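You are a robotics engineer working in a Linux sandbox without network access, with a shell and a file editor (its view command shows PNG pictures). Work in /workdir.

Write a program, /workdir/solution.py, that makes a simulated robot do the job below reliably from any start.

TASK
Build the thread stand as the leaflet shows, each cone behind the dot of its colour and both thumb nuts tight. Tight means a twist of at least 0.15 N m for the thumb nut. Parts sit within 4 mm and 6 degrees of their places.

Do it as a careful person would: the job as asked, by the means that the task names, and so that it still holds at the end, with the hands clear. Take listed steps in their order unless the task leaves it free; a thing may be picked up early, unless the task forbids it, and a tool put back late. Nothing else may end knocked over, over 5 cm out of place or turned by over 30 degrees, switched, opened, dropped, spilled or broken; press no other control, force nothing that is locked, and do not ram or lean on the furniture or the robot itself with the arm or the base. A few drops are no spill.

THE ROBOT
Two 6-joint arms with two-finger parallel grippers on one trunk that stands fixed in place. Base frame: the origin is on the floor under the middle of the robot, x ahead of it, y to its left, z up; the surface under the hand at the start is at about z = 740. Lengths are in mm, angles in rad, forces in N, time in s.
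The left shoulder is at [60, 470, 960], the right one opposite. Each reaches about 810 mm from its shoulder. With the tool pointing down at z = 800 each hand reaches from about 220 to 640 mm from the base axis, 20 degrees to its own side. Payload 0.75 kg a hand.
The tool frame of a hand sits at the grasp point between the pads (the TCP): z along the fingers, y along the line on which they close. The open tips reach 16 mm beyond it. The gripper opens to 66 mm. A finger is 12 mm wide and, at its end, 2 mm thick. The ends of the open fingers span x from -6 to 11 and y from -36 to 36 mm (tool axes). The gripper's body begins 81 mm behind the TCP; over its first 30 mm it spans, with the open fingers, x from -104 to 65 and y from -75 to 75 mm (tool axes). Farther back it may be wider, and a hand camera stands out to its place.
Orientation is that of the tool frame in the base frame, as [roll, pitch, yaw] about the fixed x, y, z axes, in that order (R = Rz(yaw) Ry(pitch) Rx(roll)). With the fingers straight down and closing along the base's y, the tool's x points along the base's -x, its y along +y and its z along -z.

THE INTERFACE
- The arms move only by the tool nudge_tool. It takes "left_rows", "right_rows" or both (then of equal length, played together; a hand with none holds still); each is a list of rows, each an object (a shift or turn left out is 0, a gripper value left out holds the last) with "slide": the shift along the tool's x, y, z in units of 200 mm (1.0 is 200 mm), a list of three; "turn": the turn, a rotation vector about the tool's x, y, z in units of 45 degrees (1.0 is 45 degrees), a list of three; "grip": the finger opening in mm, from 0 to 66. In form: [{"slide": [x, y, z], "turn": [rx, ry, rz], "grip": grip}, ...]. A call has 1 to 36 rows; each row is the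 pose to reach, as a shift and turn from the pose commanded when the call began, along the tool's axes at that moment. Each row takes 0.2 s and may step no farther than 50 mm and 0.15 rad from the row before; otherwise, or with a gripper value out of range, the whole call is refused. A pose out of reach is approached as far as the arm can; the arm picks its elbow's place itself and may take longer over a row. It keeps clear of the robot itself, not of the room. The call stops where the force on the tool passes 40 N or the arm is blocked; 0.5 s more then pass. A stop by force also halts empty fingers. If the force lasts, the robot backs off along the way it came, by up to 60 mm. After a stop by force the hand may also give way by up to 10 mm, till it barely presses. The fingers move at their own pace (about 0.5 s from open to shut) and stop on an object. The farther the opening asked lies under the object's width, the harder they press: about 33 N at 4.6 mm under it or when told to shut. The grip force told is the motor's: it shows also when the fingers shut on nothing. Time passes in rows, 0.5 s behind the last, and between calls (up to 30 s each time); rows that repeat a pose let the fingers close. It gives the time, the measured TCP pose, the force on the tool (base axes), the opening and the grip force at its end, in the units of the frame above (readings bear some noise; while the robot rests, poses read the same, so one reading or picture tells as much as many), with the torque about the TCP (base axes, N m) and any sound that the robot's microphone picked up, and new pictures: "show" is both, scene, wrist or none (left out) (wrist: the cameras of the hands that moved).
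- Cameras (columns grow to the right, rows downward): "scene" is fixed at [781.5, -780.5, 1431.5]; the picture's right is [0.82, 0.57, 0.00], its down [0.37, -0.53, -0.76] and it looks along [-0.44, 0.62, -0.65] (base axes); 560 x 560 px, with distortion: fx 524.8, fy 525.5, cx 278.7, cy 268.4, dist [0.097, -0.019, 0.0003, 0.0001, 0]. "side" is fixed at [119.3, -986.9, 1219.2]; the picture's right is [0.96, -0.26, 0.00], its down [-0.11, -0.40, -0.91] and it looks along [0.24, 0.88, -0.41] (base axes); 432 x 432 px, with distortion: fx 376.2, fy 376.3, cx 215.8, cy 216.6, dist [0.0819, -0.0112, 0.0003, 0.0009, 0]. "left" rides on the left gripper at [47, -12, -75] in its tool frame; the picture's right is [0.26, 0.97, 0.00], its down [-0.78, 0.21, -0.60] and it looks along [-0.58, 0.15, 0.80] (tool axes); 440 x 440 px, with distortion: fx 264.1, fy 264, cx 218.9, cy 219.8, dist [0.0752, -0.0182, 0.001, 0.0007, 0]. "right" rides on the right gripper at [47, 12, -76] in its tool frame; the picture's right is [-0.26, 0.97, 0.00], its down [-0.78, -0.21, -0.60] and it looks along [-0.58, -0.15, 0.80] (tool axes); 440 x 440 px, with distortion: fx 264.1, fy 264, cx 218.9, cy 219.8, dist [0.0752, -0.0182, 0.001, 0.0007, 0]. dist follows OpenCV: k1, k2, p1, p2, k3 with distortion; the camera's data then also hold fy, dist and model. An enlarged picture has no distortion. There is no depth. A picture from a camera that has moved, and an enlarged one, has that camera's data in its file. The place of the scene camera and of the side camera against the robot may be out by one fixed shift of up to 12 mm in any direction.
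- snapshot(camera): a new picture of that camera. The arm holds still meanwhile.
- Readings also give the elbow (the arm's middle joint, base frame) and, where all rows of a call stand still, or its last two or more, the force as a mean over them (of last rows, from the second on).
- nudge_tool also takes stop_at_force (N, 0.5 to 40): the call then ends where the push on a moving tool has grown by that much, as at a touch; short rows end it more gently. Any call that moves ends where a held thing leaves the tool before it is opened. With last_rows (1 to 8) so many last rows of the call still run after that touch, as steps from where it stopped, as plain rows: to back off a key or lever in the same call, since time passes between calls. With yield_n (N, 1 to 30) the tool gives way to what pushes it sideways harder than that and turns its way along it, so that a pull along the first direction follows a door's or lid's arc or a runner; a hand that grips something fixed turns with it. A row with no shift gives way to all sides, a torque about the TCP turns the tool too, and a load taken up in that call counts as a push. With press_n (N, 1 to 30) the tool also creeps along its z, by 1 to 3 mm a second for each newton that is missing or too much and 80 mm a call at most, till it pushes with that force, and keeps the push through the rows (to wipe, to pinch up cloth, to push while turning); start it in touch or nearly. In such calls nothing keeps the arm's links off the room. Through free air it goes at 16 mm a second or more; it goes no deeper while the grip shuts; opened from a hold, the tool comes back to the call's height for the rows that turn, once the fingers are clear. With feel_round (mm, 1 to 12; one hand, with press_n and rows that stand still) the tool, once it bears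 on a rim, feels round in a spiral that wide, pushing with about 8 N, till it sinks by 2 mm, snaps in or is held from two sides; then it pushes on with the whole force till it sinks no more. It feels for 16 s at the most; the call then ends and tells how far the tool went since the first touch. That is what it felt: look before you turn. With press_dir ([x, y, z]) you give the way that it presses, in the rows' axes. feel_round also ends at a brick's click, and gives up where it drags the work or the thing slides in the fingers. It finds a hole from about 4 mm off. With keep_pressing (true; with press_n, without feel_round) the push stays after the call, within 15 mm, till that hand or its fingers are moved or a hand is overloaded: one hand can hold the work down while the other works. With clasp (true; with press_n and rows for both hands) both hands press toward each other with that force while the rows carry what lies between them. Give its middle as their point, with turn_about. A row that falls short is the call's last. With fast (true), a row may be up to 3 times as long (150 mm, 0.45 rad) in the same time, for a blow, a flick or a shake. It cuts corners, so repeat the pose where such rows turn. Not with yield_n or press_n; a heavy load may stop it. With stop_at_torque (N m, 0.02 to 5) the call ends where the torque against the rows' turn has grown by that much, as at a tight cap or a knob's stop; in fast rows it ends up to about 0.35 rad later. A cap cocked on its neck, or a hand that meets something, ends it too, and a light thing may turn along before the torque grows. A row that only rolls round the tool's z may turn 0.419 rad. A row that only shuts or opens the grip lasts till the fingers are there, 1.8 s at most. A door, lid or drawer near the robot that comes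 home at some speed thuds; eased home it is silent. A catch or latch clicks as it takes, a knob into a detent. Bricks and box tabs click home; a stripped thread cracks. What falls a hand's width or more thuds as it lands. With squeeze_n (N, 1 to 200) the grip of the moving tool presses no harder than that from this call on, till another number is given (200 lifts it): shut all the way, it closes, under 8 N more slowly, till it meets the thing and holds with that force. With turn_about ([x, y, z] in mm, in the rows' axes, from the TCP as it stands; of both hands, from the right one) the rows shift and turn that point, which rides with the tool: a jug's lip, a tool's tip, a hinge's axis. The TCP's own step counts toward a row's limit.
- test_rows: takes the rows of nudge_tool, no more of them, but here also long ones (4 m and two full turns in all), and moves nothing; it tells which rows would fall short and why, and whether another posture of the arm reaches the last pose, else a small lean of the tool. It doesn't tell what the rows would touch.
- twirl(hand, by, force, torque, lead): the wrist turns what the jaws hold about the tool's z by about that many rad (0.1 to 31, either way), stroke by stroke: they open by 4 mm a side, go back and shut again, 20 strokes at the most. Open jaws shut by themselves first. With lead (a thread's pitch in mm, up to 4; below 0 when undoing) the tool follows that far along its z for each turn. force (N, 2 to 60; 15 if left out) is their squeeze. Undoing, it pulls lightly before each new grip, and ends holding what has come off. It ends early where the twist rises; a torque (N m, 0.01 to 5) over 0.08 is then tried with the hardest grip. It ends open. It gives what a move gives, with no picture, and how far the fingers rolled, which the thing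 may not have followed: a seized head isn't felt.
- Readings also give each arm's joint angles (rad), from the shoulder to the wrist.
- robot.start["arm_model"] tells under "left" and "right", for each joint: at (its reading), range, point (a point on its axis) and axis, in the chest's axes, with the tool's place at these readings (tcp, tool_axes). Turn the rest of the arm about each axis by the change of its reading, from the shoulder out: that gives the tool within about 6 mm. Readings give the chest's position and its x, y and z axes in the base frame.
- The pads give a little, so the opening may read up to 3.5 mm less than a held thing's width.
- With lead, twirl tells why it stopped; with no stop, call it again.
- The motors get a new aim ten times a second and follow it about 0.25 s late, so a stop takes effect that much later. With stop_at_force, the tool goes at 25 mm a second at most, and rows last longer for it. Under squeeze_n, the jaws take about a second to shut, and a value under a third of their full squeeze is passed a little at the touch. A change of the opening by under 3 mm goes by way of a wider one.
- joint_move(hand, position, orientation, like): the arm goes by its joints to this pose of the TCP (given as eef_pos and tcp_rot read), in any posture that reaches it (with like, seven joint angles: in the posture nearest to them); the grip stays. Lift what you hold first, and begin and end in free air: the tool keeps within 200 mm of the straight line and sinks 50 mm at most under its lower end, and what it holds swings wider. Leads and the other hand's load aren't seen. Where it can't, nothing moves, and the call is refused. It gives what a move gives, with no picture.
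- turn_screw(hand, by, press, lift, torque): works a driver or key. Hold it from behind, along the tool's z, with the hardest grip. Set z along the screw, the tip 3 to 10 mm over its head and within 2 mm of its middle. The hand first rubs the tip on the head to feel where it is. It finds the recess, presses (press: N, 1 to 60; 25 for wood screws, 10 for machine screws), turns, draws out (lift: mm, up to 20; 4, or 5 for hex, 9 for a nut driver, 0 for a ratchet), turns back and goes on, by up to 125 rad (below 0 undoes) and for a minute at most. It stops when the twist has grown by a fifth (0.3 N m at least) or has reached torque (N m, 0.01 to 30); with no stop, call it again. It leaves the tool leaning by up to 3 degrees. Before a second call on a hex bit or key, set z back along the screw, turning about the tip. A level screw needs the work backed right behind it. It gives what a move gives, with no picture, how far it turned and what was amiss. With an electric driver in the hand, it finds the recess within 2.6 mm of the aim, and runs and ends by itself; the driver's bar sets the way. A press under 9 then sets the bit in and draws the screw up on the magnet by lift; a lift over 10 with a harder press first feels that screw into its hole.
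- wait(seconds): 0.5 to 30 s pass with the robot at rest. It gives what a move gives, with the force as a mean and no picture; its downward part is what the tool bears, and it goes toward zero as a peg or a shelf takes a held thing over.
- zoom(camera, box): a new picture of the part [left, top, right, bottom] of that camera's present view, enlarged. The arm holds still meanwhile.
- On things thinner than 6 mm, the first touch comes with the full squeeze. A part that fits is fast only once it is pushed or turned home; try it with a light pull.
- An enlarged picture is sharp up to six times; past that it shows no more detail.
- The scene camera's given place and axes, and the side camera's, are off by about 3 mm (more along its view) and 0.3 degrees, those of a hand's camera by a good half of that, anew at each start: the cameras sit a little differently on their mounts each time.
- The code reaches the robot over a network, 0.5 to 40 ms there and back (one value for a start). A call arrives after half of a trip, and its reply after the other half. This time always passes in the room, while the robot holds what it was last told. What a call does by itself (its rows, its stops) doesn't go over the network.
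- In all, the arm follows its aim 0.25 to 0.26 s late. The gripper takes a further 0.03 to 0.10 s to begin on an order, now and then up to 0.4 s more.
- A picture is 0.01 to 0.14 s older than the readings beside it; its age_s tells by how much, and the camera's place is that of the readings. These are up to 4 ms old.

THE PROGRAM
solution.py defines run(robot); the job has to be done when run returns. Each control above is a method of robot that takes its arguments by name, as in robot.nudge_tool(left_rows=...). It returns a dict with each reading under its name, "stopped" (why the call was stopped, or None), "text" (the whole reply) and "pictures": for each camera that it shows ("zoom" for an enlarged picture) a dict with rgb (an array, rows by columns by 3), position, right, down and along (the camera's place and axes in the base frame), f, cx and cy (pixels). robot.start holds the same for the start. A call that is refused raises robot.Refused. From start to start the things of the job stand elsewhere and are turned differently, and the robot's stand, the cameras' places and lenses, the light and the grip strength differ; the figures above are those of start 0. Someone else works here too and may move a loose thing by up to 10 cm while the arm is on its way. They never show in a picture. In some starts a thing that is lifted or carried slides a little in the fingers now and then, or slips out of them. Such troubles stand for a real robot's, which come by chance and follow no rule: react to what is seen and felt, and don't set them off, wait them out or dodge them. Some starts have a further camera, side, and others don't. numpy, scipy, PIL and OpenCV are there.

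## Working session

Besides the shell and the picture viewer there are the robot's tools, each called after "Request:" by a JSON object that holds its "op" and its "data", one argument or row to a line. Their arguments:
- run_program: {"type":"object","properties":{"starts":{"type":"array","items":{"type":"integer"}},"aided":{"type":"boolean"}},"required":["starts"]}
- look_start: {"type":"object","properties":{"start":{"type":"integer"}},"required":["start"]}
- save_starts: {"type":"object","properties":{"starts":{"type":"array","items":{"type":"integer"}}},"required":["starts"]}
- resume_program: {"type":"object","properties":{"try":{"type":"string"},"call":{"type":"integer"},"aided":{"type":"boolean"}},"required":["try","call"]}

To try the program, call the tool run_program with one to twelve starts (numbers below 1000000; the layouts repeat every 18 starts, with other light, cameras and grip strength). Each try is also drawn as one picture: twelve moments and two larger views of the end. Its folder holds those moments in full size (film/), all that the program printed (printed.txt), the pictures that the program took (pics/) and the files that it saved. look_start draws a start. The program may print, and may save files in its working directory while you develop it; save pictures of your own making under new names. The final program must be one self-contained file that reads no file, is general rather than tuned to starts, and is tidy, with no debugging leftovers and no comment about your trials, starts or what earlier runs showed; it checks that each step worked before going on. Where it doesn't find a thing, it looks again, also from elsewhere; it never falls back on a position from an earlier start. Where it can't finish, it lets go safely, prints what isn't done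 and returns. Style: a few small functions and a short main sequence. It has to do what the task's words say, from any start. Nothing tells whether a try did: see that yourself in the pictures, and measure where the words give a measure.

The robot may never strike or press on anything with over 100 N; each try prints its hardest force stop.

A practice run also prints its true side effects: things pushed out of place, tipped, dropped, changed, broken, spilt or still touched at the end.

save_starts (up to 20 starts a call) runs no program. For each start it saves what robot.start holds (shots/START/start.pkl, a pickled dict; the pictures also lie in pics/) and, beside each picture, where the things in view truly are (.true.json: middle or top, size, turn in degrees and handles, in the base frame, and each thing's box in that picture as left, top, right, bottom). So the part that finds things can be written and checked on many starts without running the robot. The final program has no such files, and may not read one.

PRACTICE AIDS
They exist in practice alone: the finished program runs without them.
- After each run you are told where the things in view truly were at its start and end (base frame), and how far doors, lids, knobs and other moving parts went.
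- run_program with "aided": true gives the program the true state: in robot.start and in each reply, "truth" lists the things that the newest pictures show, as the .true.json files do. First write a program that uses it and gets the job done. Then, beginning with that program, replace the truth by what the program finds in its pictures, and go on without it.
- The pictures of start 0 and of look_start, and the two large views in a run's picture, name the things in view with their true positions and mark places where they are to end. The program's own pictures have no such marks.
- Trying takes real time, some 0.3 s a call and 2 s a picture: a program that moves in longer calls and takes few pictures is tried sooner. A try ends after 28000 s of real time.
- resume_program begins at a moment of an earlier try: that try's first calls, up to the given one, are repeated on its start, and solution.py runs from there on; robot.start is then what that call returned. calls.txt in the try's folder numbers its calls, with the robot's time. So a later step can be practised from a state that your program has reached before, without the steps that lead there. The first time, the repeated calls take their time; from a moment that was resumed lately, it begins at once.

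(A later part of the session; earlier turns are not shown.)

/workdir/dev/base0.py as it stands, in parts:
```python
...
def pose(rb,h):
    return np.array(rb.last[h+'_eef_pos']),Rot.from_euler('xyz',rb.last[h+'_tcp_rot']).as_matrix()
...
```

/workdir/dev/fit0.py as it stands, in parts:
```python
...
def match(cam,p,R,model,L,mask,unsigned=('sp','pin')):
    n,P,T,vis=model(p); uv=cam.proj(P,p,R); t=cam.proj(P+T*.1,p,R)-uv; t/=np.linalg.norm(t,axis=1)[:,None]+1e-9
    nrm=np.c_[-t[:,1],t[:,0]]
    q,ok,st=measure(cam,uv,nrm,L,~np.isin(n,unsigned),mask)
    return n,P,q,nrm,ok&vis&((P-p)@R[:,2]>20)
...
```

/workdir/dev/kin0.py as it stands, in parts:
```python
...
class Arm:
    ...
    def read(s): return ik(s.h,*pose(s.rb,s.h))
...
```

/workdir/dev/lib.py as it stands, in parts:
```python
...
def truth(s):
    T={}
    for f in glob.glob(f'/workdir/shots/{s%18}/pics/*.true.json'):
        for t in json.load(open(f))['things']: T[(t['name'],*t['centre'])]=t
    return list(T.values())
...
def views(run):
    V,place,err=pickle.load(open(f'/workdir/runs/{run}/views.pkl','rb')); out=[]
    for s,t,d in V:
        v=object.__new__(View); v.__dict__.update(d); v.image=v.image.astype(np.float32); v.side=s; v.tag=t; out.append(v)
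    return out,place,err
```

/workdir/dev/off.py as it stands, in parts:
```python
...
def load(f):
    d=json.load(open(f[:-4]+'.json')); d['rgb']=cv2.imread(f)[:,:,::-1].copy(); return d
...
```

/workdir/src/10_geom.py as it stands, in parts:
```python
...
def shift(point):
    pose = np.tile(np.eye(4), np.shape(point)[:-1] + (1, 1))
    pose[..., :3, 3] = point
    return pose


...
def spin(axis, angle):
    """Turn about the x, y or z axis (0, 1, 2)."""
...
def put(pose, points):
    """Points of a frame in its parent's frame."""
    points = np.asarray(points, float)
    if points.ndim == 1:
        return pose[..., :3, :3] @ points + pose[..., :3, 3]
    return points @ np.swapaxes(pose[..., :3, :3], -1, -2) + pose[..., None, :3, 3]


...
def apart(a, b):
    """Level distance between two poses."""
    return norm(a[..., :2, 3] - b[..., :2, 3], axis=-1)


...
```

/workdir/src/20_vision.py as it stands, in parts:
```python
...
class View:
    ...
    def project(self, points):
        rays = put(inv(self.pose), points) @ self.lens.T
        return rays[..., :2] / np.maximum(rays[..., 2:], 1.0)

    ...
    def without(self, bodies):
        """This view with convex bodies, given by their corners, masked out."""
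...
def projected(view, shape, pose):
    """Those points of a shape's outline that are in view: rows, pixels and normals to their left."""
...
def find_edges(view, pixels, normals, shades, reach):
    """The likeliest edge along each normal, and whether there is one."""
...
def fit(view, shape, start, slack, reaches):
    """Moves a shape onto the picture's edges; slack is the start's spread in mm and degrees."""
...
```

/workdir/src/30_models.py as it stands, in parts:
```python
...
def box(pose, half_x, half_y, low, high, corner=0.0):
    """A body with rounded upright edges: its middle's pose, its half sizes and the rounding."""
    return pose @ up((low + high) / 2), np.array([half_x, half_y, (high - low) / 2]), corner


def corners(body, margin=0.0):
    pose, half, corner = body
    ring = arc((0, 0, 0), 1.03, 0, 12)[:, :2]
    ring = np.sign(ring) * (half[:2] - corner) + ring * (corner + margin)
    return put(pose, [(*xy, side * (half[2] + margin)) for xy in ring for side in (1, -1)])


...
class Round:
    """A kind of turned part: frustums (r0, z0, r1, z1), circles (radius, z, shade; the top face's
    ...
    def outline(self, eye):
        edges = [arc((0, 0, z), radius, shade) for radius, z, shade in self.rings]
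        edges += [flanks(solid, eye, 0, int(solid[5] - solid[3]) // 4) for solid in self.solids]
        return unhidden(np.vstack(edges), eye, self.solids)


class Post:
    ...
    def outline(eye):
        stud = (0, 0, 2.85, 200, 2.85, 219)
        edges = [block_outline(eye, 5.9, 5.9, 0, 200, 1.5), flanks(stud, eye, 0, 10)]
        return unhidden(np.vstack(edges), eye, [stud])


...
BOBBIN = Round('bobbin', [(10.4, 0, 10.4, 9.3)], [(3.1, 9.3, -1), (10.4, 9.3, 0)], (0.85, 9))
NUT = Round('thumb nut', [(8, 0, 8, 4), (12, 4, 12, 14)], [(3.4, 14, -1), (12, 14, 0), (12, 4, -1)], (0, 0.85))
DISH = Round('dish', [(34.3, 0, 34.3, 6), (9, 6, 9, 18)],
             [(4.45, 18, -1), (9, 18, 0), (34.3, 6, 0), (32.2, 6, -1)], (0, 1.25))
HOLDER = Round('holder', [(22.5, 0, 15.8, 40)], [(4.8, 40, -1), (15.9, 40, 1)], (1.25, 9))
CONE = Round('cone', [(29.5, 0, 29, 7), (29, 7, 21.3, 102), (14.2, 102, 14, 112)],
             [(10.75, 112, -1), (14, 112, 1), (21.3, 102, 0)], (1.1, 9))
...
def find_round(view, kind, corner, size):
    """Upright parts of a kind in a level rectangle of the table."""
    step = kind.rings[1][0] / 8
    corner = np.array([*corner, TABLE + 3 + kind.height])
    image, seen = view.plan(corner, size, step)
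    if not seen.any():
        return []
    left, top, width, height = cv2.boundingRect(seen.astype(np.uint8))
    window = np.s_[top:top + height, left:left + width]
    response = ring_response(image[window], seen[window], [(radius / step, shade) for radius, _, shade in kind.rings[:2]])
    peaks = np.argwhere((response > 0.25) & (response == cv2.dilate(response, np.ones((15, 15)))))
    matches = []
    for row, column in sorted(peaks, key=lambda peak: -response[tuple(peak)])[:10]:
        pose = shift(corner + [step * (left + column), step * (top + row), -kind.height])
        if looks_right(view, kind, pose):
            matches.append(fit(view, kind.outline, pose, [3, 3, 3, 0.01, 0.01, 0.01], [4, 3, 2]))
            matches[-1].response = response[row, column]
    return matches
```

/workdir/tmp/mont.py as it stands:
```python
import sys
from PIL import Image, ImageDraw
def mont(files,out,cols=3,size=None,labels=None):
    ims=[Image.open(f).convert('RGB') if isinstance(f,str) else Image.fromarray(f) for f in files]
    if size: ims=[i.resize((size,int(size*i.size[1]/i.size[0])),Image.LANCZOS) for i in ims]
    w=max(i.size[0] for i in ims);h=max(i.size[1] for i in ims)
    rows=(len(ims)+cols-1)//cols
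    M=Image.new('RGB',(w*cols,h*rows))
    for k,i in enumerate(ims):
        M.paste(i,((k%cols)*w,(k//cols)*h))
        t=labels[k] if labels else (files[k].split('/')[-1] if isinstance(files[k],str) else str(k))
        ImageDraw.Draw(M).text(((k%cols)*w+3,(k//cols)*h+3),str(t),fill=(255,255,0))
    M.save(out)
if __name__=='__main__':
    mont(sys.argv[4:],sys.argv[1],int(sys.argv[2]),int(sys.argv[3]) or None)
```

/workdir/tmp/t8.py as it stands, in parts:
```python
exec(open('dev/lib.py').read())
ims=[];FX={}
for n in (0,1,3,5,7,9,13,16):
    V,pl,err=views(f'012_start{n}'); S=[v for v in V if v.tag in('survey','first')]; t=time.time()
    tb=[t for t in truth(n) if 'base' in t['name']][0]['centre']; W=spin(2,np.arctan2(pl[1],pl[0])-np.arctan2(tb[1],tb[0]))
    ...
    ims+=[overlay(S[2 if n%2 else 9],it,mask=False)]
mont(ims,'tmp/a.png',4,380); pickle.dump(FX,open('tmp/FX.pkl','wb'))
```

View /workdir/tmp/a.png

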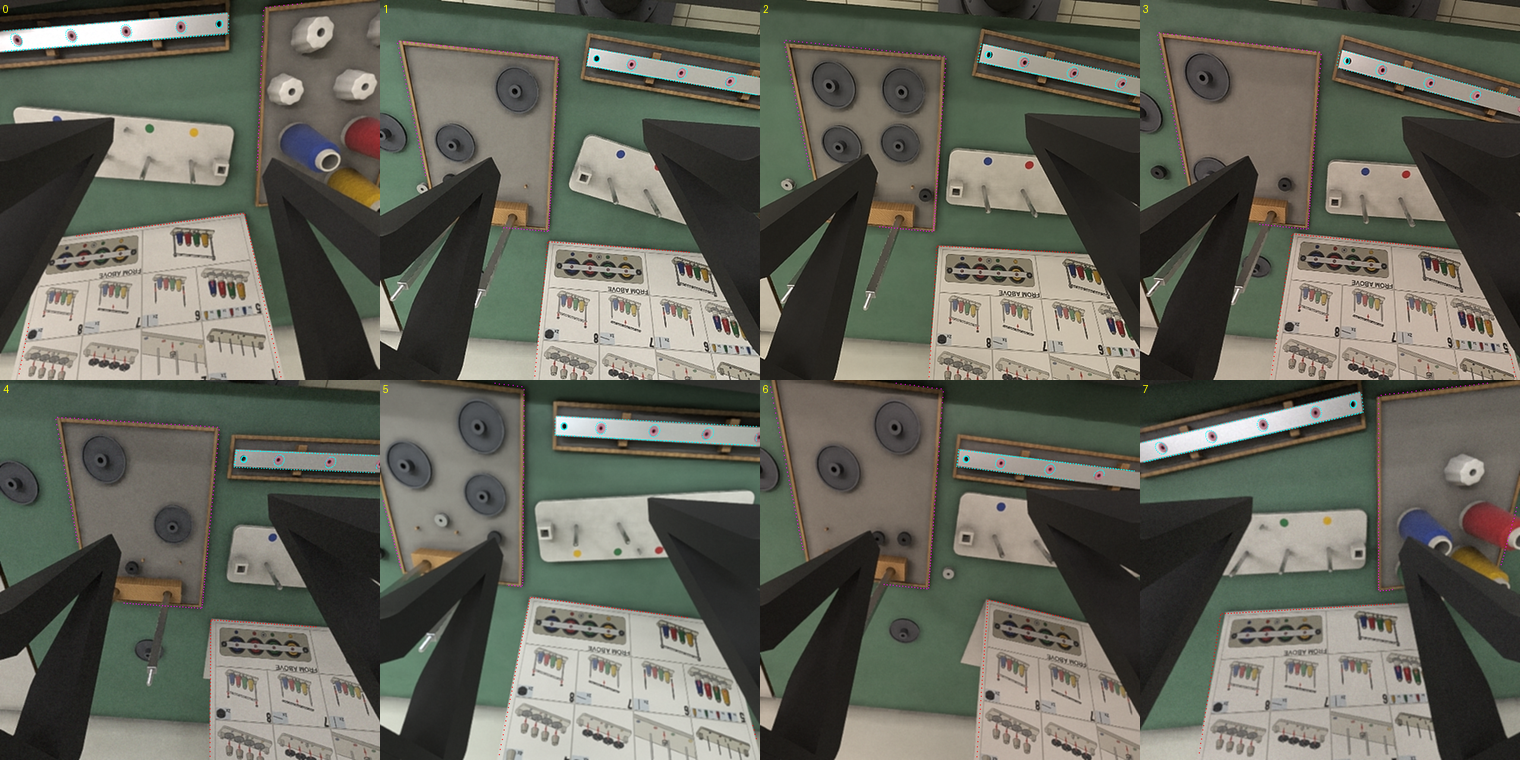

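```bash
cd /workdir && cat > tmp/t9.py <<'EOF'
exec(open('dev/lib.py').read())
FX=pickle.load(open('tmp/FX.pkl','rb')); ROWS=[]; ims=[];lab=[]
for n in (0,1,3,5,7,9,13,16):
    V,pl,err=views(f'012_start{n}'); T,L,bar,W=FX[n]; B=shift([*pl[:2],740])@spin(2,pl[2]); t=time.time()
    hide=[corners(box(L@shift([0,148.5,0]),210,148.5,0,1)),corners(box(bar,172,11,0,8)),corners(box(B,177,55,0,14))]
    S=[v.without(hide) for v in V if v.tag=='tile']; big=[]
    for kind in (CONE,DISH,HOLDER,NUT,BOBBIN):
        M=sorted([(m,v) for v in S for m in find_round(v,kind,(170,-700),(700,1400))],key=lambda x:-x[0].count*x[0].share)
        tr=[put(W,t['centre']) for t in truth(n) if t['name'].endswith(kind.name)]; G=[]
        for m,v in M:
            if m.share<.35 or any(norm(m.pose[:2,3]-c[:2])<r for c,r in big): continue
            g=[g for g in G if apart(g[0][0].pose,m.pose)<15]
            g[0].append((m,v)) if g else G.append([(m,v)])
        s=''
        for g in G:
            m,v=g[0]; d=min([norm(m.pose[:2,3]-c[:2]) for c in tr]+[99]); s+=f" [{'ok%.0f'%d if d<12 else m.pose[:2,3].round()} {m.share:.2f}/{m.count} r{m.response:.2f} n{len(g)} z{m.pose[2,3]:.0f}]"
            if d>=12 and m.share>.5: c=v.project(put(m.pose,[0,0,kind.height])); ims.append(cv2.getRectSubPix(v.image,(90,90),tuple(c)).astype(np.uint8)); lab.append(f'{n} {kind.name} {m.share:.2f}')
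        print(n,kind.name,s); big+=[(c,kind.radius+5) for c in tr]
    print(time.time()-t)
mont(ims,'tmp/a.png',12,120,lab)
EOF
python3 tmp/t9.py
```

```text
0 cone  [ok3 0.69/102 r0.73 n3 z750] [ok6 0.67/97 r0.67 n4 z747] [ok3 0.64/88 r0.65 n4 z746] [ok9 0.60/78 r0.50 n4 z753]
0 dish  [ok2 0.99/135 r0.89 n8 z738] [ok1 0.97/132 r0.84 n3 z743] [ok1 0.95/129 r0.87 n4 z742] [ok3 0.98/115 r0.89 n4 z738] [[ 584. -371.] 0.37/50 r0.50 n1 z743] [[ 457. -376.] 0.35/48 r0.46 n1 z743] [[ 440. -372.] 0.36/43 r0.45 n1 z743]
0 holder  [ok4 0.74/49 r0.68 n4 z748] [ok4 0.58/49 r0.96 n3 z747] [ok4 0.56/47 r0.97 n3 z744] [ok5 0.49/41 r0.96 n2 z749]
0 thumb nut  [[ 443. -274.] 0.89/74 r0.82 n3 z745] [[ 448. -390.] 0.84/71 r0.86 n7 z739] [[ 443. -374.] 0.44/38 r0.46 n1 z743] [[ 504. -249.] 0.43/36 r0.40 n1 z744] [[ 494. -190.] 0.40/34 r0.26 n1 z743] [[436. 300.] 0.36/31 r0.72 n1 z745]
0 bobbin  [[ 432. -226.] 0.99/67 r0.94 n6 z743] [[ 689. -407.] 0.57/39 r0.40 n1 z742] [[ 687. -217.] 0.53/36 r0.44 n1 z741] [[514. 340.] 0.50/34 r0.37 n1 z743] [[719. 628.] 0.49/33 r0.29 n2 z743] [[ 424. -376.] 0.46/31 r0.48 n2 z743] [[372. 237.] 0.46/31 r0.28 n1 z744] [[ 512. -202.] 0.44/30 r0.34 n2 z742] [[ 232. -154.] 0.46/28 r0.33 n2 z744] [[324. 623.] 0.43/29 r0.27 n1 z743] [[503. 625.] 0.43/29 r0.26 n1 z743] [[ 546. -287.] 0.44/27 r0.30 n1 z742] [[182. -11.] 0.46/26 r0.27 n2 z742] [[843. 629.] 0.41/28 r0.30 n1 z743] [[563. 626.] 0.41/28 r0.28 n3 z744] [[765. 629.] 0.41/28 r0.27 n1 z742] [[ 422. -309.] 0.40/27 r0.52 n2 z742] [[249.  26.] 0.40/27 r0.26 n1 z743] [[790. 629.] 0.40/27 r0.29 n1 z743] [[745. 628.] 0.40/27 r0.29 n1 z744] [[413. 247.] 0.42/25 r0.26 n1 z742] [[351. 236.] 0.39/24 r0.26 n1 z744] [[528. 626.] 0.37/25 r0.32 n3 z745] [[593. 626.] 0.36/24 r0.27 n1 z743] [[184.  56.] 0.35/24 r0.27 n1 z743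] [[222. 288.] 0.35/24 r0.34 n1 z743] [[818. 629.] 0.35/24 r0.28 n1 z744] [[ 415. -195.] 0.36/21 r0.29 n1 z742]
4.76949667930603
1 cone  [ok3 0.74/105 r0.67 n6 z747] [ok3 0.73/105 r0.64 n4 z744] [ok3 0.70/103 r0.68 n4 z748] [ok2 0.68/101 r0.71 n4 z747]
1 dish  [ok4 0.99/135 r0.90 n5 z738] [ok2 0.96/131 r0.89 n2 z743] [ok1 0.96/130 r0.87 n7 z743] [ok4 0.86/117 r0.87 n2 z737] [[499. 434.] 0.36/49 r0.68 n1 z743] [[556. 360.] 0.37/47 r0.38 n1 z742] [[ 392. -425.] 0.37/43 r0.62 n1 z745] [[198. 121.] 0.36/29 r0.39 n1 z744] [[ 724. -320.] 0.42/19 r0.32 n1 z742]
1 holder  [ok4 0.69/58 r0.95 n4 z745] [ok2 0.68/57 r0.95 n4 z745] [ok4 0.65/53 r0.86 n3 z750] [ok5 0.71/47 r0.81 n4 z748] [[ 736. -138.] 0.44/37 r0.41 n1 z743] [[479. 339.] 0.43/36 r0.54 n1 z744] [[597. 455.] 0.39/33 r0.45 n1 z744] [[589. 337.] 0.38/32 r0.53 n1 z744] [[603. 349.] 0.36/30 r0.47 n1 z742] [[488. 469.] 0.35/22 r0.39 n1 z744]
1 thumb nut  [[ 473. -339.] 0.92/78 r0.84 n5 z740] [[ 473. -290.] 0.89/76 r0.84 n4 z742] [[296. 511.] 0.40/34 r0.28 n1 z740] [[286. 143.] 0.44/31 r0.31 n1 z743] [[570. 460.] 0.41/33 r0.57 n1 z743] [[ 692. -337.] 0.38/33 r0.30 n1 z743] [[560. 297.] 0.38/33 r0.59 n1 z741] [[292. 246.] 0.35/30 r0.29 n1 z742] [[499. 431.] 0.35/30 r0.59 n1 z743] [[193.  84.] 0.35/26 r0.33 n1 z742]
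1 bobbin  [[ 501. -399.] 1.00/68 r0.95 n6 z742] [[596. 671.] 0.57/35 r0.32 n2 z742] [[847. 671.] 0.51/35 r0.33 n1 z743] [[ 628. -378.] 0.52/34 r0.37 n2 z742] [[ 627. -173.] 0.50/34 r0.37 n2 z742] [[ 271. -101.] 0.52/32 r0.42 n1 z744] [[246. 235.] 0.49/33 r0.44 n2 z742] [[261. 500.] 0.50/32 r0.36 n2 z742] [[332. 674.] 0.47/32 r0.29 n1 z742] [[563. 355.] 0.44/30 r0.36 n2 z743] [[565. 321.] 0.44/30 r0.38 n1 z742] [[375. 674.] 0.45/28 r0.33 n1 z743] [[ 199. -391.] 0.43/29 r0.39 n1 z742] [[273. 674.] 0.43/29 r0.29 n1 z743] [[ 471. -192.] 0.41/28 r0.46 n1 z744] [[ 778. -314.] 0.41/28 r0.38 n1 z743] [[ 468. -558.] 0.41/28 r0.26 n1 z743] [[ 640. -181.] 0.41/28 r0.32 n1 z743] [[618. 416.] 0.41/28 r0.34 n2 z743] [[379. 268.] 0.40/27 r0.27 n1 z742] [[547. 192.] 0.42/25 r0.28 n1 z743] [[ 298. -562.] 0.38/26 r0.36 n1 z742] [[256. 673.] 0.38/26 r0.28 n1 z741] [[489. 502.] 0.41/24 r0.28 n1 z743] [[356. 268.] 0.40/23 r0.33 n1 z744] [[ 557. -193.] 0.37/25 r0.35 n1 z743] [[ 574. -362.] 0.37/25 r0.37 n1 z742] [[ 226. -102.] 0.38/24 r0.43 n1 z742] [[574. 291.] 0.38/23 r0.37 n1 z743] [[ 327. -562.] 0.35/24 r0.28 n1 z743] [[192. 563.] 0.35/24 r0.38 n1 z743] [[624. 432.] 0.35/24 r0.30 n1 z742] [[778. 670.] 0.35/24 r0.28 n1 z743] [[447. 508.] 0.36/21 r0.40 n1 z741] [[ 408. -559.] 0.36/20 r0.31 n1 z743]
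4.880249738693237
3 cone  [ok2 0.96/123 r0.56 n4 z747] [ok0 0.71/101 r0.66 n5 z747] [ok2 0.68/101 r0.72 n5 z745] [ok1 0.68/97 r0.66 n4 z746]
3 dish  [ok2 0.99/135 r0.91 n2 z743] [ok1 0.95/129 r0.87 n4 z743] [ok2 0.94/128 r0.90 n2 z743] [ok1 0.94/113 r0.87 n6 z743] [[ 472. -153.] 0.38/47 r0.36 n1 z743] [[615. 373.] 0.36/49 r0.57 n1 z743]
3 holder  [ok1 0.79/66 r0.95 n4 z750] [ok2 0.64/54 r0.96 n4 z752] [ok2 0.64/54 r0.95 n2 z751] [ok2 0.60/50 r0.96 n4 z750] [[483. 365.] 0.44/31 r0.63 n3 z745] [[590. 490.] 0.39/33 r0.51 n1 z743] [[594. 371.] 0.37/31 r0.52 n1 z743] [[183. 559.] 0.36/22 r0.39 n1 z741]
3 thumb nut  [[ 490. -163.] 0.94/81 r0.82 n3 z740] [[ 490. -271.] 0.92/79 r0.83 n5 z742] [[320. 526.] 0.40/34 r0.26 n1 z742] [[609. 505.] 0.38/32 r0.51 n1 z742] [[563. 398.] 0.38/32 r0.62 n1 z741] [[609. 449.] 0.37/32 r0.53 n1 z742] [[551. 534.] 0.37/32 r0.52 n1 z746] [[291. 155.] 0.39/26 r0.36 n1 z741] [[562. 463.] 0.38/24 r0.46 n1 z744]
3 bobbin  [[ 498. -433.] 1.00/68 r0.94 n6 z742] [[ 789. -294.] 0.53/36 r0.45 n2 z742] [[ 784. -106.] 0.69/24 r0.38 n1 z743] [[558. 499.] 0.49/33 r0.36 n1 z740] [[ 577. -353.] 0.47/32 r0.37 n2 z742] [[571. 403.] 0.47/32 r0.36 n1 z743] [[503. 536.] 0.52/29 r0.30 n1 z743] [[ 467. -554.] 0.43/29 r0.28 n1 z744] [[592. 681.] 0.43/29 r0.31 n1 z742] [[629. 323.] 0.57/21 r0.34 n1 z743] [[ 637. -160.] 0.41/28 r0.36 n1 z741] [[564. 384.] 0.41/28 r0.36 n1 z742] [[ 342. -139.] 0.43/26 r0.30 n1 z742] [[ 203. -391.] 0.40/27 r0.40 n1 z743] [[ 576. -176.] 0.40/27 r0.35 n2 z742] [[604. 295.] 0.42/24 r0.26 n1 z743] [[ 480. -155.] 0.48/21 r0.40 n1 z743] [[568. 353.] 0.38/26 r0.33 n2 z743] [[ 570. -336.] 0.37/25 r0.33 n1 z742] [[ 641. -368.] 0.37/25 r0.35 n1 z743] [[307. 677.] 0.37/25 r0.29 n1 z743] [[545. 299.] 0.38/23 r0.27 n1 z742] [[179. 566.] 0.38/23 r0.38 n1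 z743] [[ 475. -184.] 0.35/24 r0.43 n1 z742] [[ 558. -232.] 0.35/24 r0.30 n1 z743] [[571. 436.] 0.35/24 r0.38 n1 z742]
4.602909803390503
5 cone  [ok4 0.73/104 r0.68 n4 z745] [ok4 0.69/102 r0.69 n4 z745] [ok3 0.64/92 r0.69 n4 z743] [ok5 0.66/85 r0.58 n3 z750]
5 dish  [ok4 0.99/135 r0.86 n4 z738] [ok4 0.96/131 r0.85 n4 z743] [ok2 0.96/130 r0.87 n6 z744] [ok1 0.88/120 r0.88 n7 z739] [[605. 475.] 0.38/51 r0.52 n1 z745] [[ 686. -259.] 0.35/48 r0.43 n1 z744] [[ 463. -411.] 0.36/42 r0.53 n1 z745]
5 holder  [ok6 0.77/65 r0.96 n4 z747] [ok5 0.73/55 r0.80 n4 z748] [ok5 0.63/53 r0.96 n2 z749] [ok5 0.62/52 r0.93 n4 z748] [[491. 314.] 0.43/21 r0.36 n1 z743] [[440. 487.] 0.37/23 r0.45 n1 z745]
5 thumb nut  [[ 471. -196.] 0.96/82 r0.82 n5 z740] [[ 475. -434.] 0.95/81 r0.83 n7 z739] [[486. 337.] 0.46/39 r0.69 n1 z743] [[ 469. -414.] 0.45/39 r0.59 n1 z745] [[567. 389.] 0.45/39 r0.42 n1 z742] [[ 553. -281.] 0.39/33 r0.30 n1 z744] [[494. 424.] 0.38/32 r0.63 n1 z743] [[ 761. -553.] 0.36/31 r0.28 n1 z742] [[317. 213.] 0.38/26 r0.29 n1 z744]
5 bobbin  [[356.  88.] 0.85/58 r0.94 n2 z742] [[ 619. -177.] 0.64/37 r0.31 n2 z742] [[ 660. -240.] 0.54/37 r0.36 n1 z742] [[ 777. -311.] 0.51/35 r0.44 n1 z742] [[ 626. -376.] 0.46/31 r0.32 n1 z745] [[ 554. -190.] 0.48/29 r0.32 n1 z742] [[ 561. -342.] 0.44/30 r0.29 n1 z742] [[ 552. -324.] 0.43/29 r0.33 n1 z743] [[ 554. -226.] 0.43/29 r0.32 n1 z744] [[810. 672.] 0.43/29 r0.27 n1 z743] [[571. 671.] 0.41/28 r0.28 n1 z742] [[563. 436.] 0.56/20 r0.33 n1 z743] [[ 571. -175.] 0.41/26 r0.32 n1 z741] [[ 294. -560.] 0.40/27 r0.41 n1 z744] [[560. 347.] 0.40/27 r0.37 n1 z742] [[318. 214.] 0.41/25 r0.37 n1 z742] [[272. 213.] 0.38/26 r0.37 n1 z743] [[832. 671.] 0.38/26 r0.30 n1 z743] [[ 504. -385.] 0.39/24 r0.32 n1 z743] [[ 255. -374.] 0.37/25 r0.38 n1 z743] [[405. 267.]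 0.37/25 r0.25 n1 z742] [[365. 669.] 0.37/25 r0.30 n1 z742] [[599. 670.] 0.39/22 r0.29 n1 z743] [[ 325. -557.] 0.35/24 r0.29 n1 z743] [[560. 323.] 0.35/24 r0.38 n1 z742] [[440. 508.] 0.37/22 r0.46 n1 z743]
4.71291446685791
7 cone  [ok1 0.79/104 r0.68 n3 z748] [ok2 0.72/102 r0.68 n5 z745] [ok3 0.71/101 r0.67 n5 z745] [ok1 0.64/95 r0.71 n5 z745]
7 dish  [ok2 0.93/127 r0.88 n3 z742] [ok4 0.99/119 r0.89 n5 z738] [ok3 0.95/110 r0.88 n3 z743] [ok3 0.86/117 r0.89 n4 z736] [[ 696. -215.] 0.37/50 r0.36 n1 z743] [[611. 396.] 0.37/50 r0.50 n1 z743] [[ 514. -143.] 0.40/43 r0.31 n1 z744] [[614. 488.] 0.35/48 r0.63 n1 z742] [[496. 400.] 0.38/42 r0.68 n1 z743] [[ 512. -341.] 0.36/31 r0.34 n1 z743]
7 holder  [ok4 0.75/63 r0.97 n3 z750] [ok5 0.74/62 r0.96 n3 z747] [ok2 0.63/53 r0.95 n3 z749] [ok1 0.62/52 r0.97 n3 z749] [[550. 408.] 0.43/36 r0.50 n1 z744] [[477. 397.] 0.39/33 r0.53 n2 z746] [[482. 493.] 0.38/32 r0.53 n3 z744] [[588. 394.] 0.37/31 r0.51 n1 z743] [[478. 443.] 0.43/21 r0.37 n1 z745] [[488. 365.] 0.39/23 r0.43 n1 z744]
7 thumb nut  [[ 486. -240.] 0.87/73 r0.83 n8 z746] [[ 477. -311.] 0.82/70 r0.83 n4 z741] [[ 513. -340.] 0.56/40 r0.36 n1 z743] [[493. 402.] 0.45/39 r0.64 n2 z745] [[497. 489.] 0.46/38 r0.60 n1 z745] [[559. 418.] 0.45/38 r0.64 n2 z744] [[569. 450.] 0.44/38 r0.40 n2 z743] [[438. 421.] 0.42/36 r0.65 n1 z743] [[496. 559.] 0.41/33 r0.33 n1 z741] [[297. 268.] 0.44/31 r0.31 n2 z744] [[498. 355.] 0.42/30 r0.46 n1 z743] [[ 521. -143.] 0.40/31 r0.33 n1 z744] [[ 543. -340.] 0.52/23 r0.29 n1 z741] [[304. 183.] 0.40/27 r0.32 n1 z743] [[ 572. -253.] 0.35/26 r0.32 n1 z743] [[289. -92.] 0.36/19 r0.28 n1 z743]
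7 bobbin  [[ 534. -351.] 1.00/68 r0.92 n4 z742] [[572. 430.] 0.62/42 r0.35 n1 z743] [[ 774. -218.] 0.53/36 r0.47 n1 z743] [[ 515. -341.] 0.56/32 r0.33 n1 z743] [[557. 328.] 0.56/31 r0.45 n2 z742] [[ 556. -282.] 0.54/32 r0.43 n3 z744] [[ 613. -269.] 0.50/34 r0.33 n2 z742] [[ 765. -205.] 0.47/32 r0.47 n1 z743] [[566. 537.] 0.44/30 r0.41 n3 z744] [[ 572. -293.] 0.43/29 r0.34 n1 z744] [[494. 370.] 0.43/29 r0.31 n1 z743] [[635. 410.] 0.40/27 r0.30 n1 z744] [[ 259. -328.] 0.37/25 r0.39 n1 z742] [[ 350. -681.] 0.37/25 r0.32 n1 z743] [[185. 459.] 0.37/25 r0.37 n1 z742] [[559. 356.] 0.37/25 r0.34 n1 z742] [[562. 411.] 0.37/25 r0.36 n1 z742] [[ 469. -149.] 0.35/24 r0.36 n1 z743] [[388. 404.] 0.35/24 r0.36 n1 z744] [[564. 460.] 0.35/24 r0.34 n1 z742] [[ 467. -321.] 0.37/21 r0.32 n1 z743] [[565. 573.] 0.36/20 r0.37 n1 z743]
4.856411457061768
9 cone  [ok0 0.70/103 r0.75 n3 z749] [ok1 0.67/97 r0.64 n4 z746] [ok5 0.66/97 r0.68 n2 z752] [ok0 0.61/91 r0.71 n3 z746]
9 dish  [ok3 0.90/123 r0.89 n5 z737] [ok4 0.84/114 r0.85 n3 z742] [ok5 0.82/111 r0.82 n4 z742] [ok4 0.79/107 r0.91 n4 z742] [[553. 356.] 0.41/50 r0.64 n1 z742] [[433. 406.] 0.35/48 r0.63 n1 z742] [[547. 408.] 0.35/48 r0.65 n1 z741] [[ 601. -427.] 0.41/34 r0.56 n1 z744]
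9 holder  [ok3 0.70/59 r0.96 n2 z748] [ok2 0.68/57 r0.97 n4 z747] [ok1 0.74/45 r0.56 n4 z745] [ok2 0.61/46 r0.81 n3 z746] [[527. 271.] 0.43/36 r0.53 n1 z742] [[529. 404.] 0.39/33 r0.47 n1 z743] [[559. 373.] 0.37/28 r0.34 n1 z738]
9 thumb nut  [[ 480. -480.] 0.89/74 r0.85 n5 z739] [[ 424. -250.] 0.84/71 r0.85 n4 z740] [[430. 409.] 0.42/36 r0.65 n1 z744] [[432. 271.] 0.42/36 r0.75 n1 z745] [[ 457. -390.] 0.36/31 r0.33 n1 z743] [[426. 330.] 0.36/31 r0.56 n1 z743] [[496. 431.] 0.36/31 r0.65 n1 z742]
9 bobbin  [[ 401. -343.] 0.81/55 r0.91 n5 z744] [[ 680. -418.] 0.59/40 r0.44 n1 z742] [[ 681. -228.] 0.53/36 r0.47 n1 z742] [[522. 237.] 0.49/33 r0.39 n1 z744] [[396. 223.] 0.47/32 r0.26 n1 z742] [[567. 620.] 0.47/32 r0.29 n3 z743] [[538. 620.] 0.45/30 r0.30 n1 z744] [[ 525. -284.] 0.49/27 r0.34 n1 z745] [[570. 388.] 0.43/29 r0.36 n1 z742] [[763. 620.] 0.43/29 r0.26 n2 z743] [[414. 455.] 0.43/29 r0.40 n1 z742] [[723. 620.] 0.46/26 r0.31 n2 z744] [[ 420. -385.] 0.41/28 r0.56 n2 z743] [[747. 620.] 0.41/28 r0.28 n1 z744] [[204. -32.] 0.40/27 r0.28 n1 z743] [[498. 620.] 0.40/27 r0.30 n1 z743] [[396. 621.] 0.42/24 r0.29 n1 z742] [[799. 619.] 0.38/26 r0.28 n1 z744] [[526. 263.] 0.38/26 r0.30 n1 z744] [[206. -88.] 0.37/25 r0.28 n1 z743] [[ 250. -609.] 0.37/25 r0.32 n1 z743] [[513. 303.] 0.37/25 r0.33 n1 z744] [[ 219. -154.] 0.35/24 r0.39 n1 z742] [[ 207. -103.] 0.35/24 r0.27 n1 z743] [[590. 620.] 0.35/24 r0.30 n1 z743] [[344. 213.] 0.36/20 r0.29 n1 z742]
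4.659712076187134
13 cone  [ok8 0.65/96 r0.69 n4 z747] [ok7 0.65/96 r0.69 n2 z744] [ok5 0.66/95 r0.65 n3 z743] [ok6 0.65/94 r0.64 n4 z743]
13 dish  [ok2 0.90/123 r0.89 n4 z737] [ok1 0.90/123 r0.89 n4 z737] [ok2 0.86/117 r0.86 n3 z742] [ok3 0.86/117 r0.88 n2 z741] [[485. 504.] 0.36/49 r0.62 n1 z740] [[538. 474.] 0.36/40 r0.60 n1 z743]
13 holder  [ok10 0.87/61 r0.75 n5 z747] [ok11 0.63/53 r0.95 n3 z747] [ok6 0.60/50 r0.96 n4 z749] [ok6 0.60/50 r0.97 n4 z751] [[526. 355.] 0.44/37 r0.55 n1 z744] [[525. 464.] 0.46/31 r0.50 n1 z744]
13 thumb nut  [[ 421. -200.] 0.87/74 r0.80 n5 z738] [[ 423. -245.] 0.86/74 r0.85 n5 z741] [[512. 418.] 0.42/36 r0.33 n1 z742] [[532. 436.] 0.40/34 r0.41 n1 z744] [[512. 389.] 0.40/34 r0.44 n1 z742]
13 bobbin  [[ 482. -115.] 0.97/66 r0.94 n4 z742] [[ 672. -315.] 0.54/37 r0.45 n1 z742] [[514. 391.] 0.50/34 r0.37 n2 z743] [[ 500. -555.] 0.53/30 r0.38 n1 z743] [[ 732. -554.] 0.61/25 r0.27 n1 z742] [[367. 672.] 0.47/32 r0.33 n1 z743] [[ 671. -125.] 0.47/31 r0.41 n1 z742] [[263. 137.] 0.50/28 r0.36 n1 z742] [[296. 117.] 0.48/26 r0.28 n1 z743] [[504. 416.] 0.43/29 r0.33 n1 z742] [[505. 474.] 0.40/27 r0.33 n1 z742] [[504. 320.] 0.38/25 r0.40 n2 z743] [[ 530. -381.] 0.37/25 r0.32 n1 z743] [[ 440. -388.] 0.38/23 r0.27 n1 z741] [[435. 396.] 0.35/24 r0.38 n1 z743] [[428. 672.] 0.35/24 r0.27 n1 z743] [[310.  -1.] 0.36/22 r0.28 n1 z742] [[602. 672.] 0.38/21 r0.28 n1 z743]
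4.4153664112091064
16 cone  [ok2 0.64/95 r0.75 n2 z749] [ok1 0.62/89 r0.66 n3 z745] [ok4 0.61/90 r0.68 n3 z751] [ok0 0.54/80 r0.71 n2 z744]
16 dish  [ok2 0.82/112 r0.88 n3 z737] [ok2 0.81/110 r0.83 n3 z742] [ok2 0.80/109 r0.88 n5 z741] [ok3 0.79/107 r0.90 n3 z742]
16 holder  [ok7 0.58/49 r0.95 n4 z745] [ok1 0.57/48 r0.95 n5 z746] [ok4 0.57/48 r0.96 n3 z746] [ok3 0.57/48 r0.96 n3 z748] [[ 231. -156.] 0.36/20 r0.31 n1 z744] [[535. 341.] 0.39/18 r0.34 n1 z743]
16 thumb nut  [[ 417. -392.] 0.80/68 r0.85 n6 z739] [[ 419. -249.] 0.76/65 r0.85 n4 z740] [[239. 194.] 0.44/37 r0.35 n1 z743] [[ 413. -376.] 0.39/33 r0.57 n1 z743] [[530. 343.] 0.36/31 r0.30 n1 z742]
16 bobbin  [[ 600. -276.] 0.97/66 r0.95 n4 z742] [[617. 623.] 0.57/39 r0.34 n1 z743] [[866. 618.] 0.56/38 r0.29 n1 z744] [[ 674. -418.] 0.54/37 r0.43 n1 z743] [[717. 619.] 0.54/30 r0.32 n1 z744] [[ 676. -227.] 0.49/33 r0.47 n1 z742] [[532. 224.] 0.47/32 r0.31 n1 z742] [[533. 246.] 0.47/32 r0.29 n1 z744] [[ 516. -285.] 0.52/28 r0.34 n1 z743] [[ 416. -315.] 0.44/30 r0.50 n1 z743] [[845. 618.] 0.44/30 r0.29 n1 z744] [[559. 330.] 0.47/25 r0.40 n1 z744] [[684. 619.] 0.41/28 r0.26 n1 z744] [[ 533. -292.] 0.40/27 r0.40 n1 z743] [[ 500. -381.] 0.40/27 r0.36 n1 z742] [[318. 624.] 0.40/27 r0.30 n2 z743] [[585. 621.] 0.40/26 r0.27 n1 z742] [[ 525. -504.] 0.38/26 r0.37 n1 z744] [[256. 105.] 0.38/26 r0.28 n1 z742] [[468. 623.] 0.38/26 r0.29 n2 z743] [[521. 358.] 0.38/26 r0.34 n1 z744] [[756. 619.] 0.38/26 r0.31 n1 z743] [[810. 619.] 0.38/26 r0.30 n1 z742] [[274. -79.] 0.37/25 r0.28 n1 z744] [[445. 363.] 0.37/25 r0.34 n2 z742] [[292. 623.] 0.37/25 r0.29 n1 z745] [[ 320. -610.] 0.39/22 r0.29 n1 z743] [[ 279. -150.] 0.35/24 r0.29 n1 z745] [[521. 297.] 0.35/24 r0.38 n1 z743] [[494. 621.] 0.35/24 r0.26 n1 z743] [[738. 619.] 0.35/24 r0.30 n1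 z743] [[454. 460.] 0.40/19 r0.30 n1 z743]
4.489529609680176
```

View /workdir/tmp/a.png

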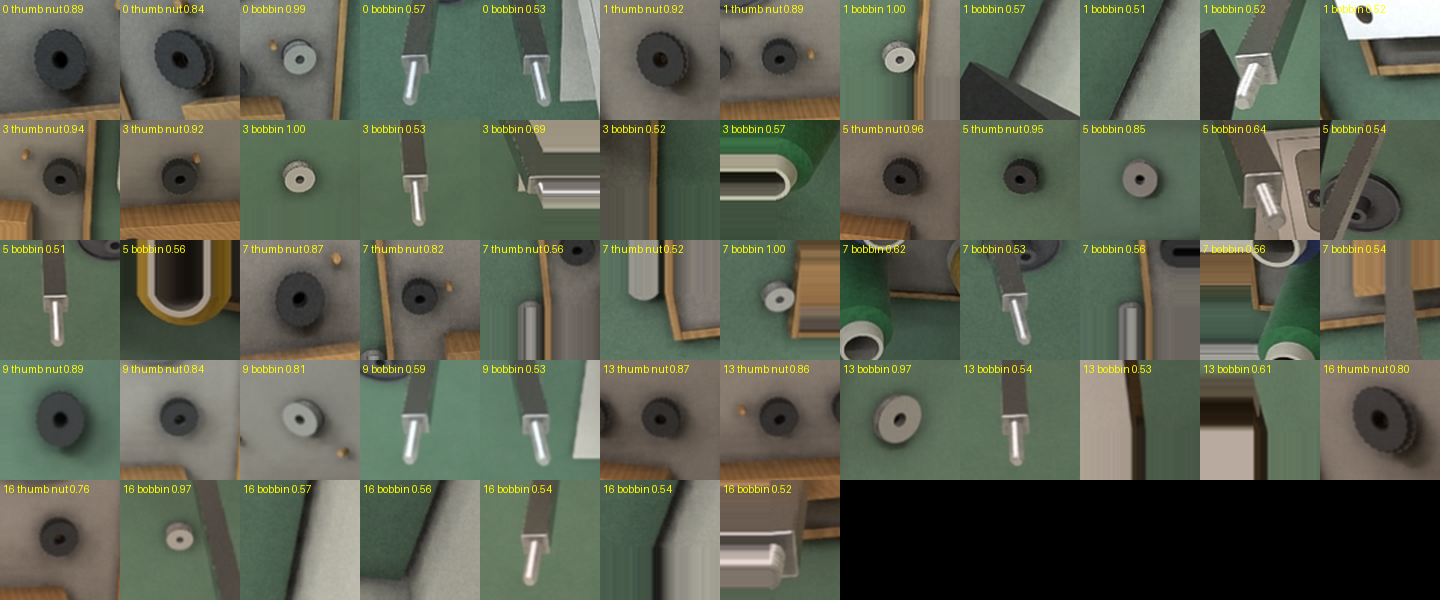

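```bash
cd /workdir && python3 - <<'EOF'
s=open('src/30_models.py').read()
s=s.replace("(response > 0.25)","(response > 0.52)").replace("""            matches[-1].response = response[row, column]
    return matches""","""    return [match for match in matches if match.share > 0.53 and match.count > 40]""")
open('src/30_models.py','w').write(s)
EOF
cat > tmp/t10.py <<'EOF'
exec(open('dev/lib.py').read())
FX=pickle.load(open('tmp/FX.pkl','rb')); D={k.name:[] for k in (CONE,DISH,HOLDER,NUT,BOBBIN)}; TRI={k:[] for k in D}
for n in (0,1,3,5,7,9,13,16):
    V,pl,err=views(f'012_start{n}'); T,L,bar,W=FX[n]; B=shift([*pl[:2],740])@spin(2,pl[2])
    hide=[corners(box(L@shift([0,148.5,0]),210,148.5,0,1)),corners(box(bar,172,11,0,8)),corners(box(B,177,55,0,14))]
    S=[v.without(hide) for v in V if v.tag=='tile']; s=''
    for kind in (CONE,DISH,HOLDER,NUT,BOBBIN):
        G=[]
        for v in S:
          for m in find_round(v,kind,(170,-700),(700,1400)):
            fl=740+6*any((abs(put(inv(t),m.pose[:3,3])[:2])<[118,160]).all() for t in T)
            top=put(m.pose,[0,0,kind.height]); e=v.pose[:3,3]; d=(top-e)/norm(top-e); p=shift(e+d*(fl+kind.height-e[2])/d[2]-[0,0,kind.height])
            D[kind.name].append((v,p)); g=[g for g in G if apart(g[0][0],p)<15]; g[0].append((p,e,d)) if g else G.append([(p,e,d)])
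        s+=f' {len(G)}'
        for g in G:
            A=sum(np.eye(3)-np.outer(d,d) for p,e,d in g)
            if np.linalg.eigvalsh(A)[0]>.08: TRI[kind.name].append(np.linalg.solve(A,sum((np.eye(3)-np.outer(d,d))@e for p,e,d in g))[2]-g[0][0][2,3])
    print(n,s)
print({k:(np.median(x).round(1),np.std(x).round(1)) for k,x in TRI.items()})
MK={'cone':(lambda x:Round('',[(29.5,0,29,7),(x[0],7,x[1],x[2]),(14.2,x[2],14,112)],[(x[3],112,-1),(x[4],112,1),(x[5],x[2],0)],0),[29,21.3,102,10.75,14,21.3]),
'dish':(lambda x:Round('',[(x[2],0,x[2],x[3]),(9,x[3],9,18)],[(x[0],18,-1),(x[1],18,0),(x[2],x[3],0),(x[4],x[3],-1)],0),[4.45,9,34.3,6,32.2]),
'holder':(lambda x:Round('',[(x[0],0,x[1],40)],[(x[2],40,-1),(x[3],40,1)],0),[22.5,15.8,4.8,15.9]),
'thumb nut':(lambda x:Round('',[(8,0,8,4),(11.8,4,11.8,14)],[(x[0],14,-1),(x[1],14,0),(x[2],4,-1)],0),[3.4,12,12]),
'bobbin':(lambda x:Round('',[(10.4,0,10.4,9.3)],[(x[0],9.3,-1),(x[1],9.3,0)],0),[3.1,10.4])}
real=unhidden
for k,(mk,x) in MK.items():
    x=np.array(x,float)
    for it in range(4):
        H=np.eye(len(x))*1e-3;b=0;sh=[]
        for v,p in D[k][::2]:
            m=fit(v,mk(x).outline,p,[3,3,1e-3,1e-3,1e-3,1e-3],[4,2]); sh.append(m.share); eye=put(inv(m.pose),v.pose[:3,3])
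            e,px,nr=projected(v,mk(x).outline,m.pose); f,g=find_edges(v,px,nr,e[:,6],3)
            unhidden=lambda e,*a:e
            E0=mk(x).outline(eye); idx=[np.argmin(norm(E0-r,axis=1)) for r in e]; res=lambda P:((v.project(put(m.pose,P))-f)*nr).sum(1); r0=res(e[:,:3])
            Es=[mk(x+d).outline(eye) for d in np.eye(len(x))*1e-3]; unhidden=real
            if any(len(E)!=len(E0) for E in Es): Es=None
            if Es is None: x=x+.002; continue
            w=(g/np.sqrt(1+(r0/.6)**2))[:,None]; J=np.array([res(E[idx,:3])-r0 for E in Es]).T*1e3*w; N=np.array([res(e[:,:3]+d)-r0 for d in np.eye(3)[:2]]).T*w
            J-=N@np.linalg.lstsq(N,J,rcond=None)[0]; H+=J.T@J; b=b+J.T@(r0*w[:,0])
        x=x-np.linalg.solve(H,b)
    print(k,x,np.percentile(sh,[10,50,90]))
EOF
python3 tmp/t10.py
```

```text
0  3 4 3 2 1
1  4 4 4 2 1
3  4 4 4 2 1
5  4 4 4 2 2
7  4 4 4 2 2
9  4 4 4 2 1
13  4 4 4 2 2
16  4 4 4 2 1
{'cone': (np.float64(110.6), np.float64(1.5)), 'dish': (np.float64(16.2), np.float64(1.3)), 'holder': (np.float64(38.4), np.float64(1.9)), 'thumb nut': (np.float64(13.5), np.float64(1.6)), 'bobbin': (np.float64(9.0), np.float64(0.8))}
cone [29.81 21.92 96.82 10.62 13.54 21.88] [0.85 0.91 0.95]
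dish [ 3.99  8.96 34.09  5.71 31.85] [0.86 0.93 0.98]
holder [22.71 16.99  4.75 16.82] [0.69 0.79 0.85]
thumb nut [ 3.08 11.99 11.4 ] [0.77 0.87 0.94]
bobbin [ 2.58 10.51] [0.93 0.99 1.  ]
```

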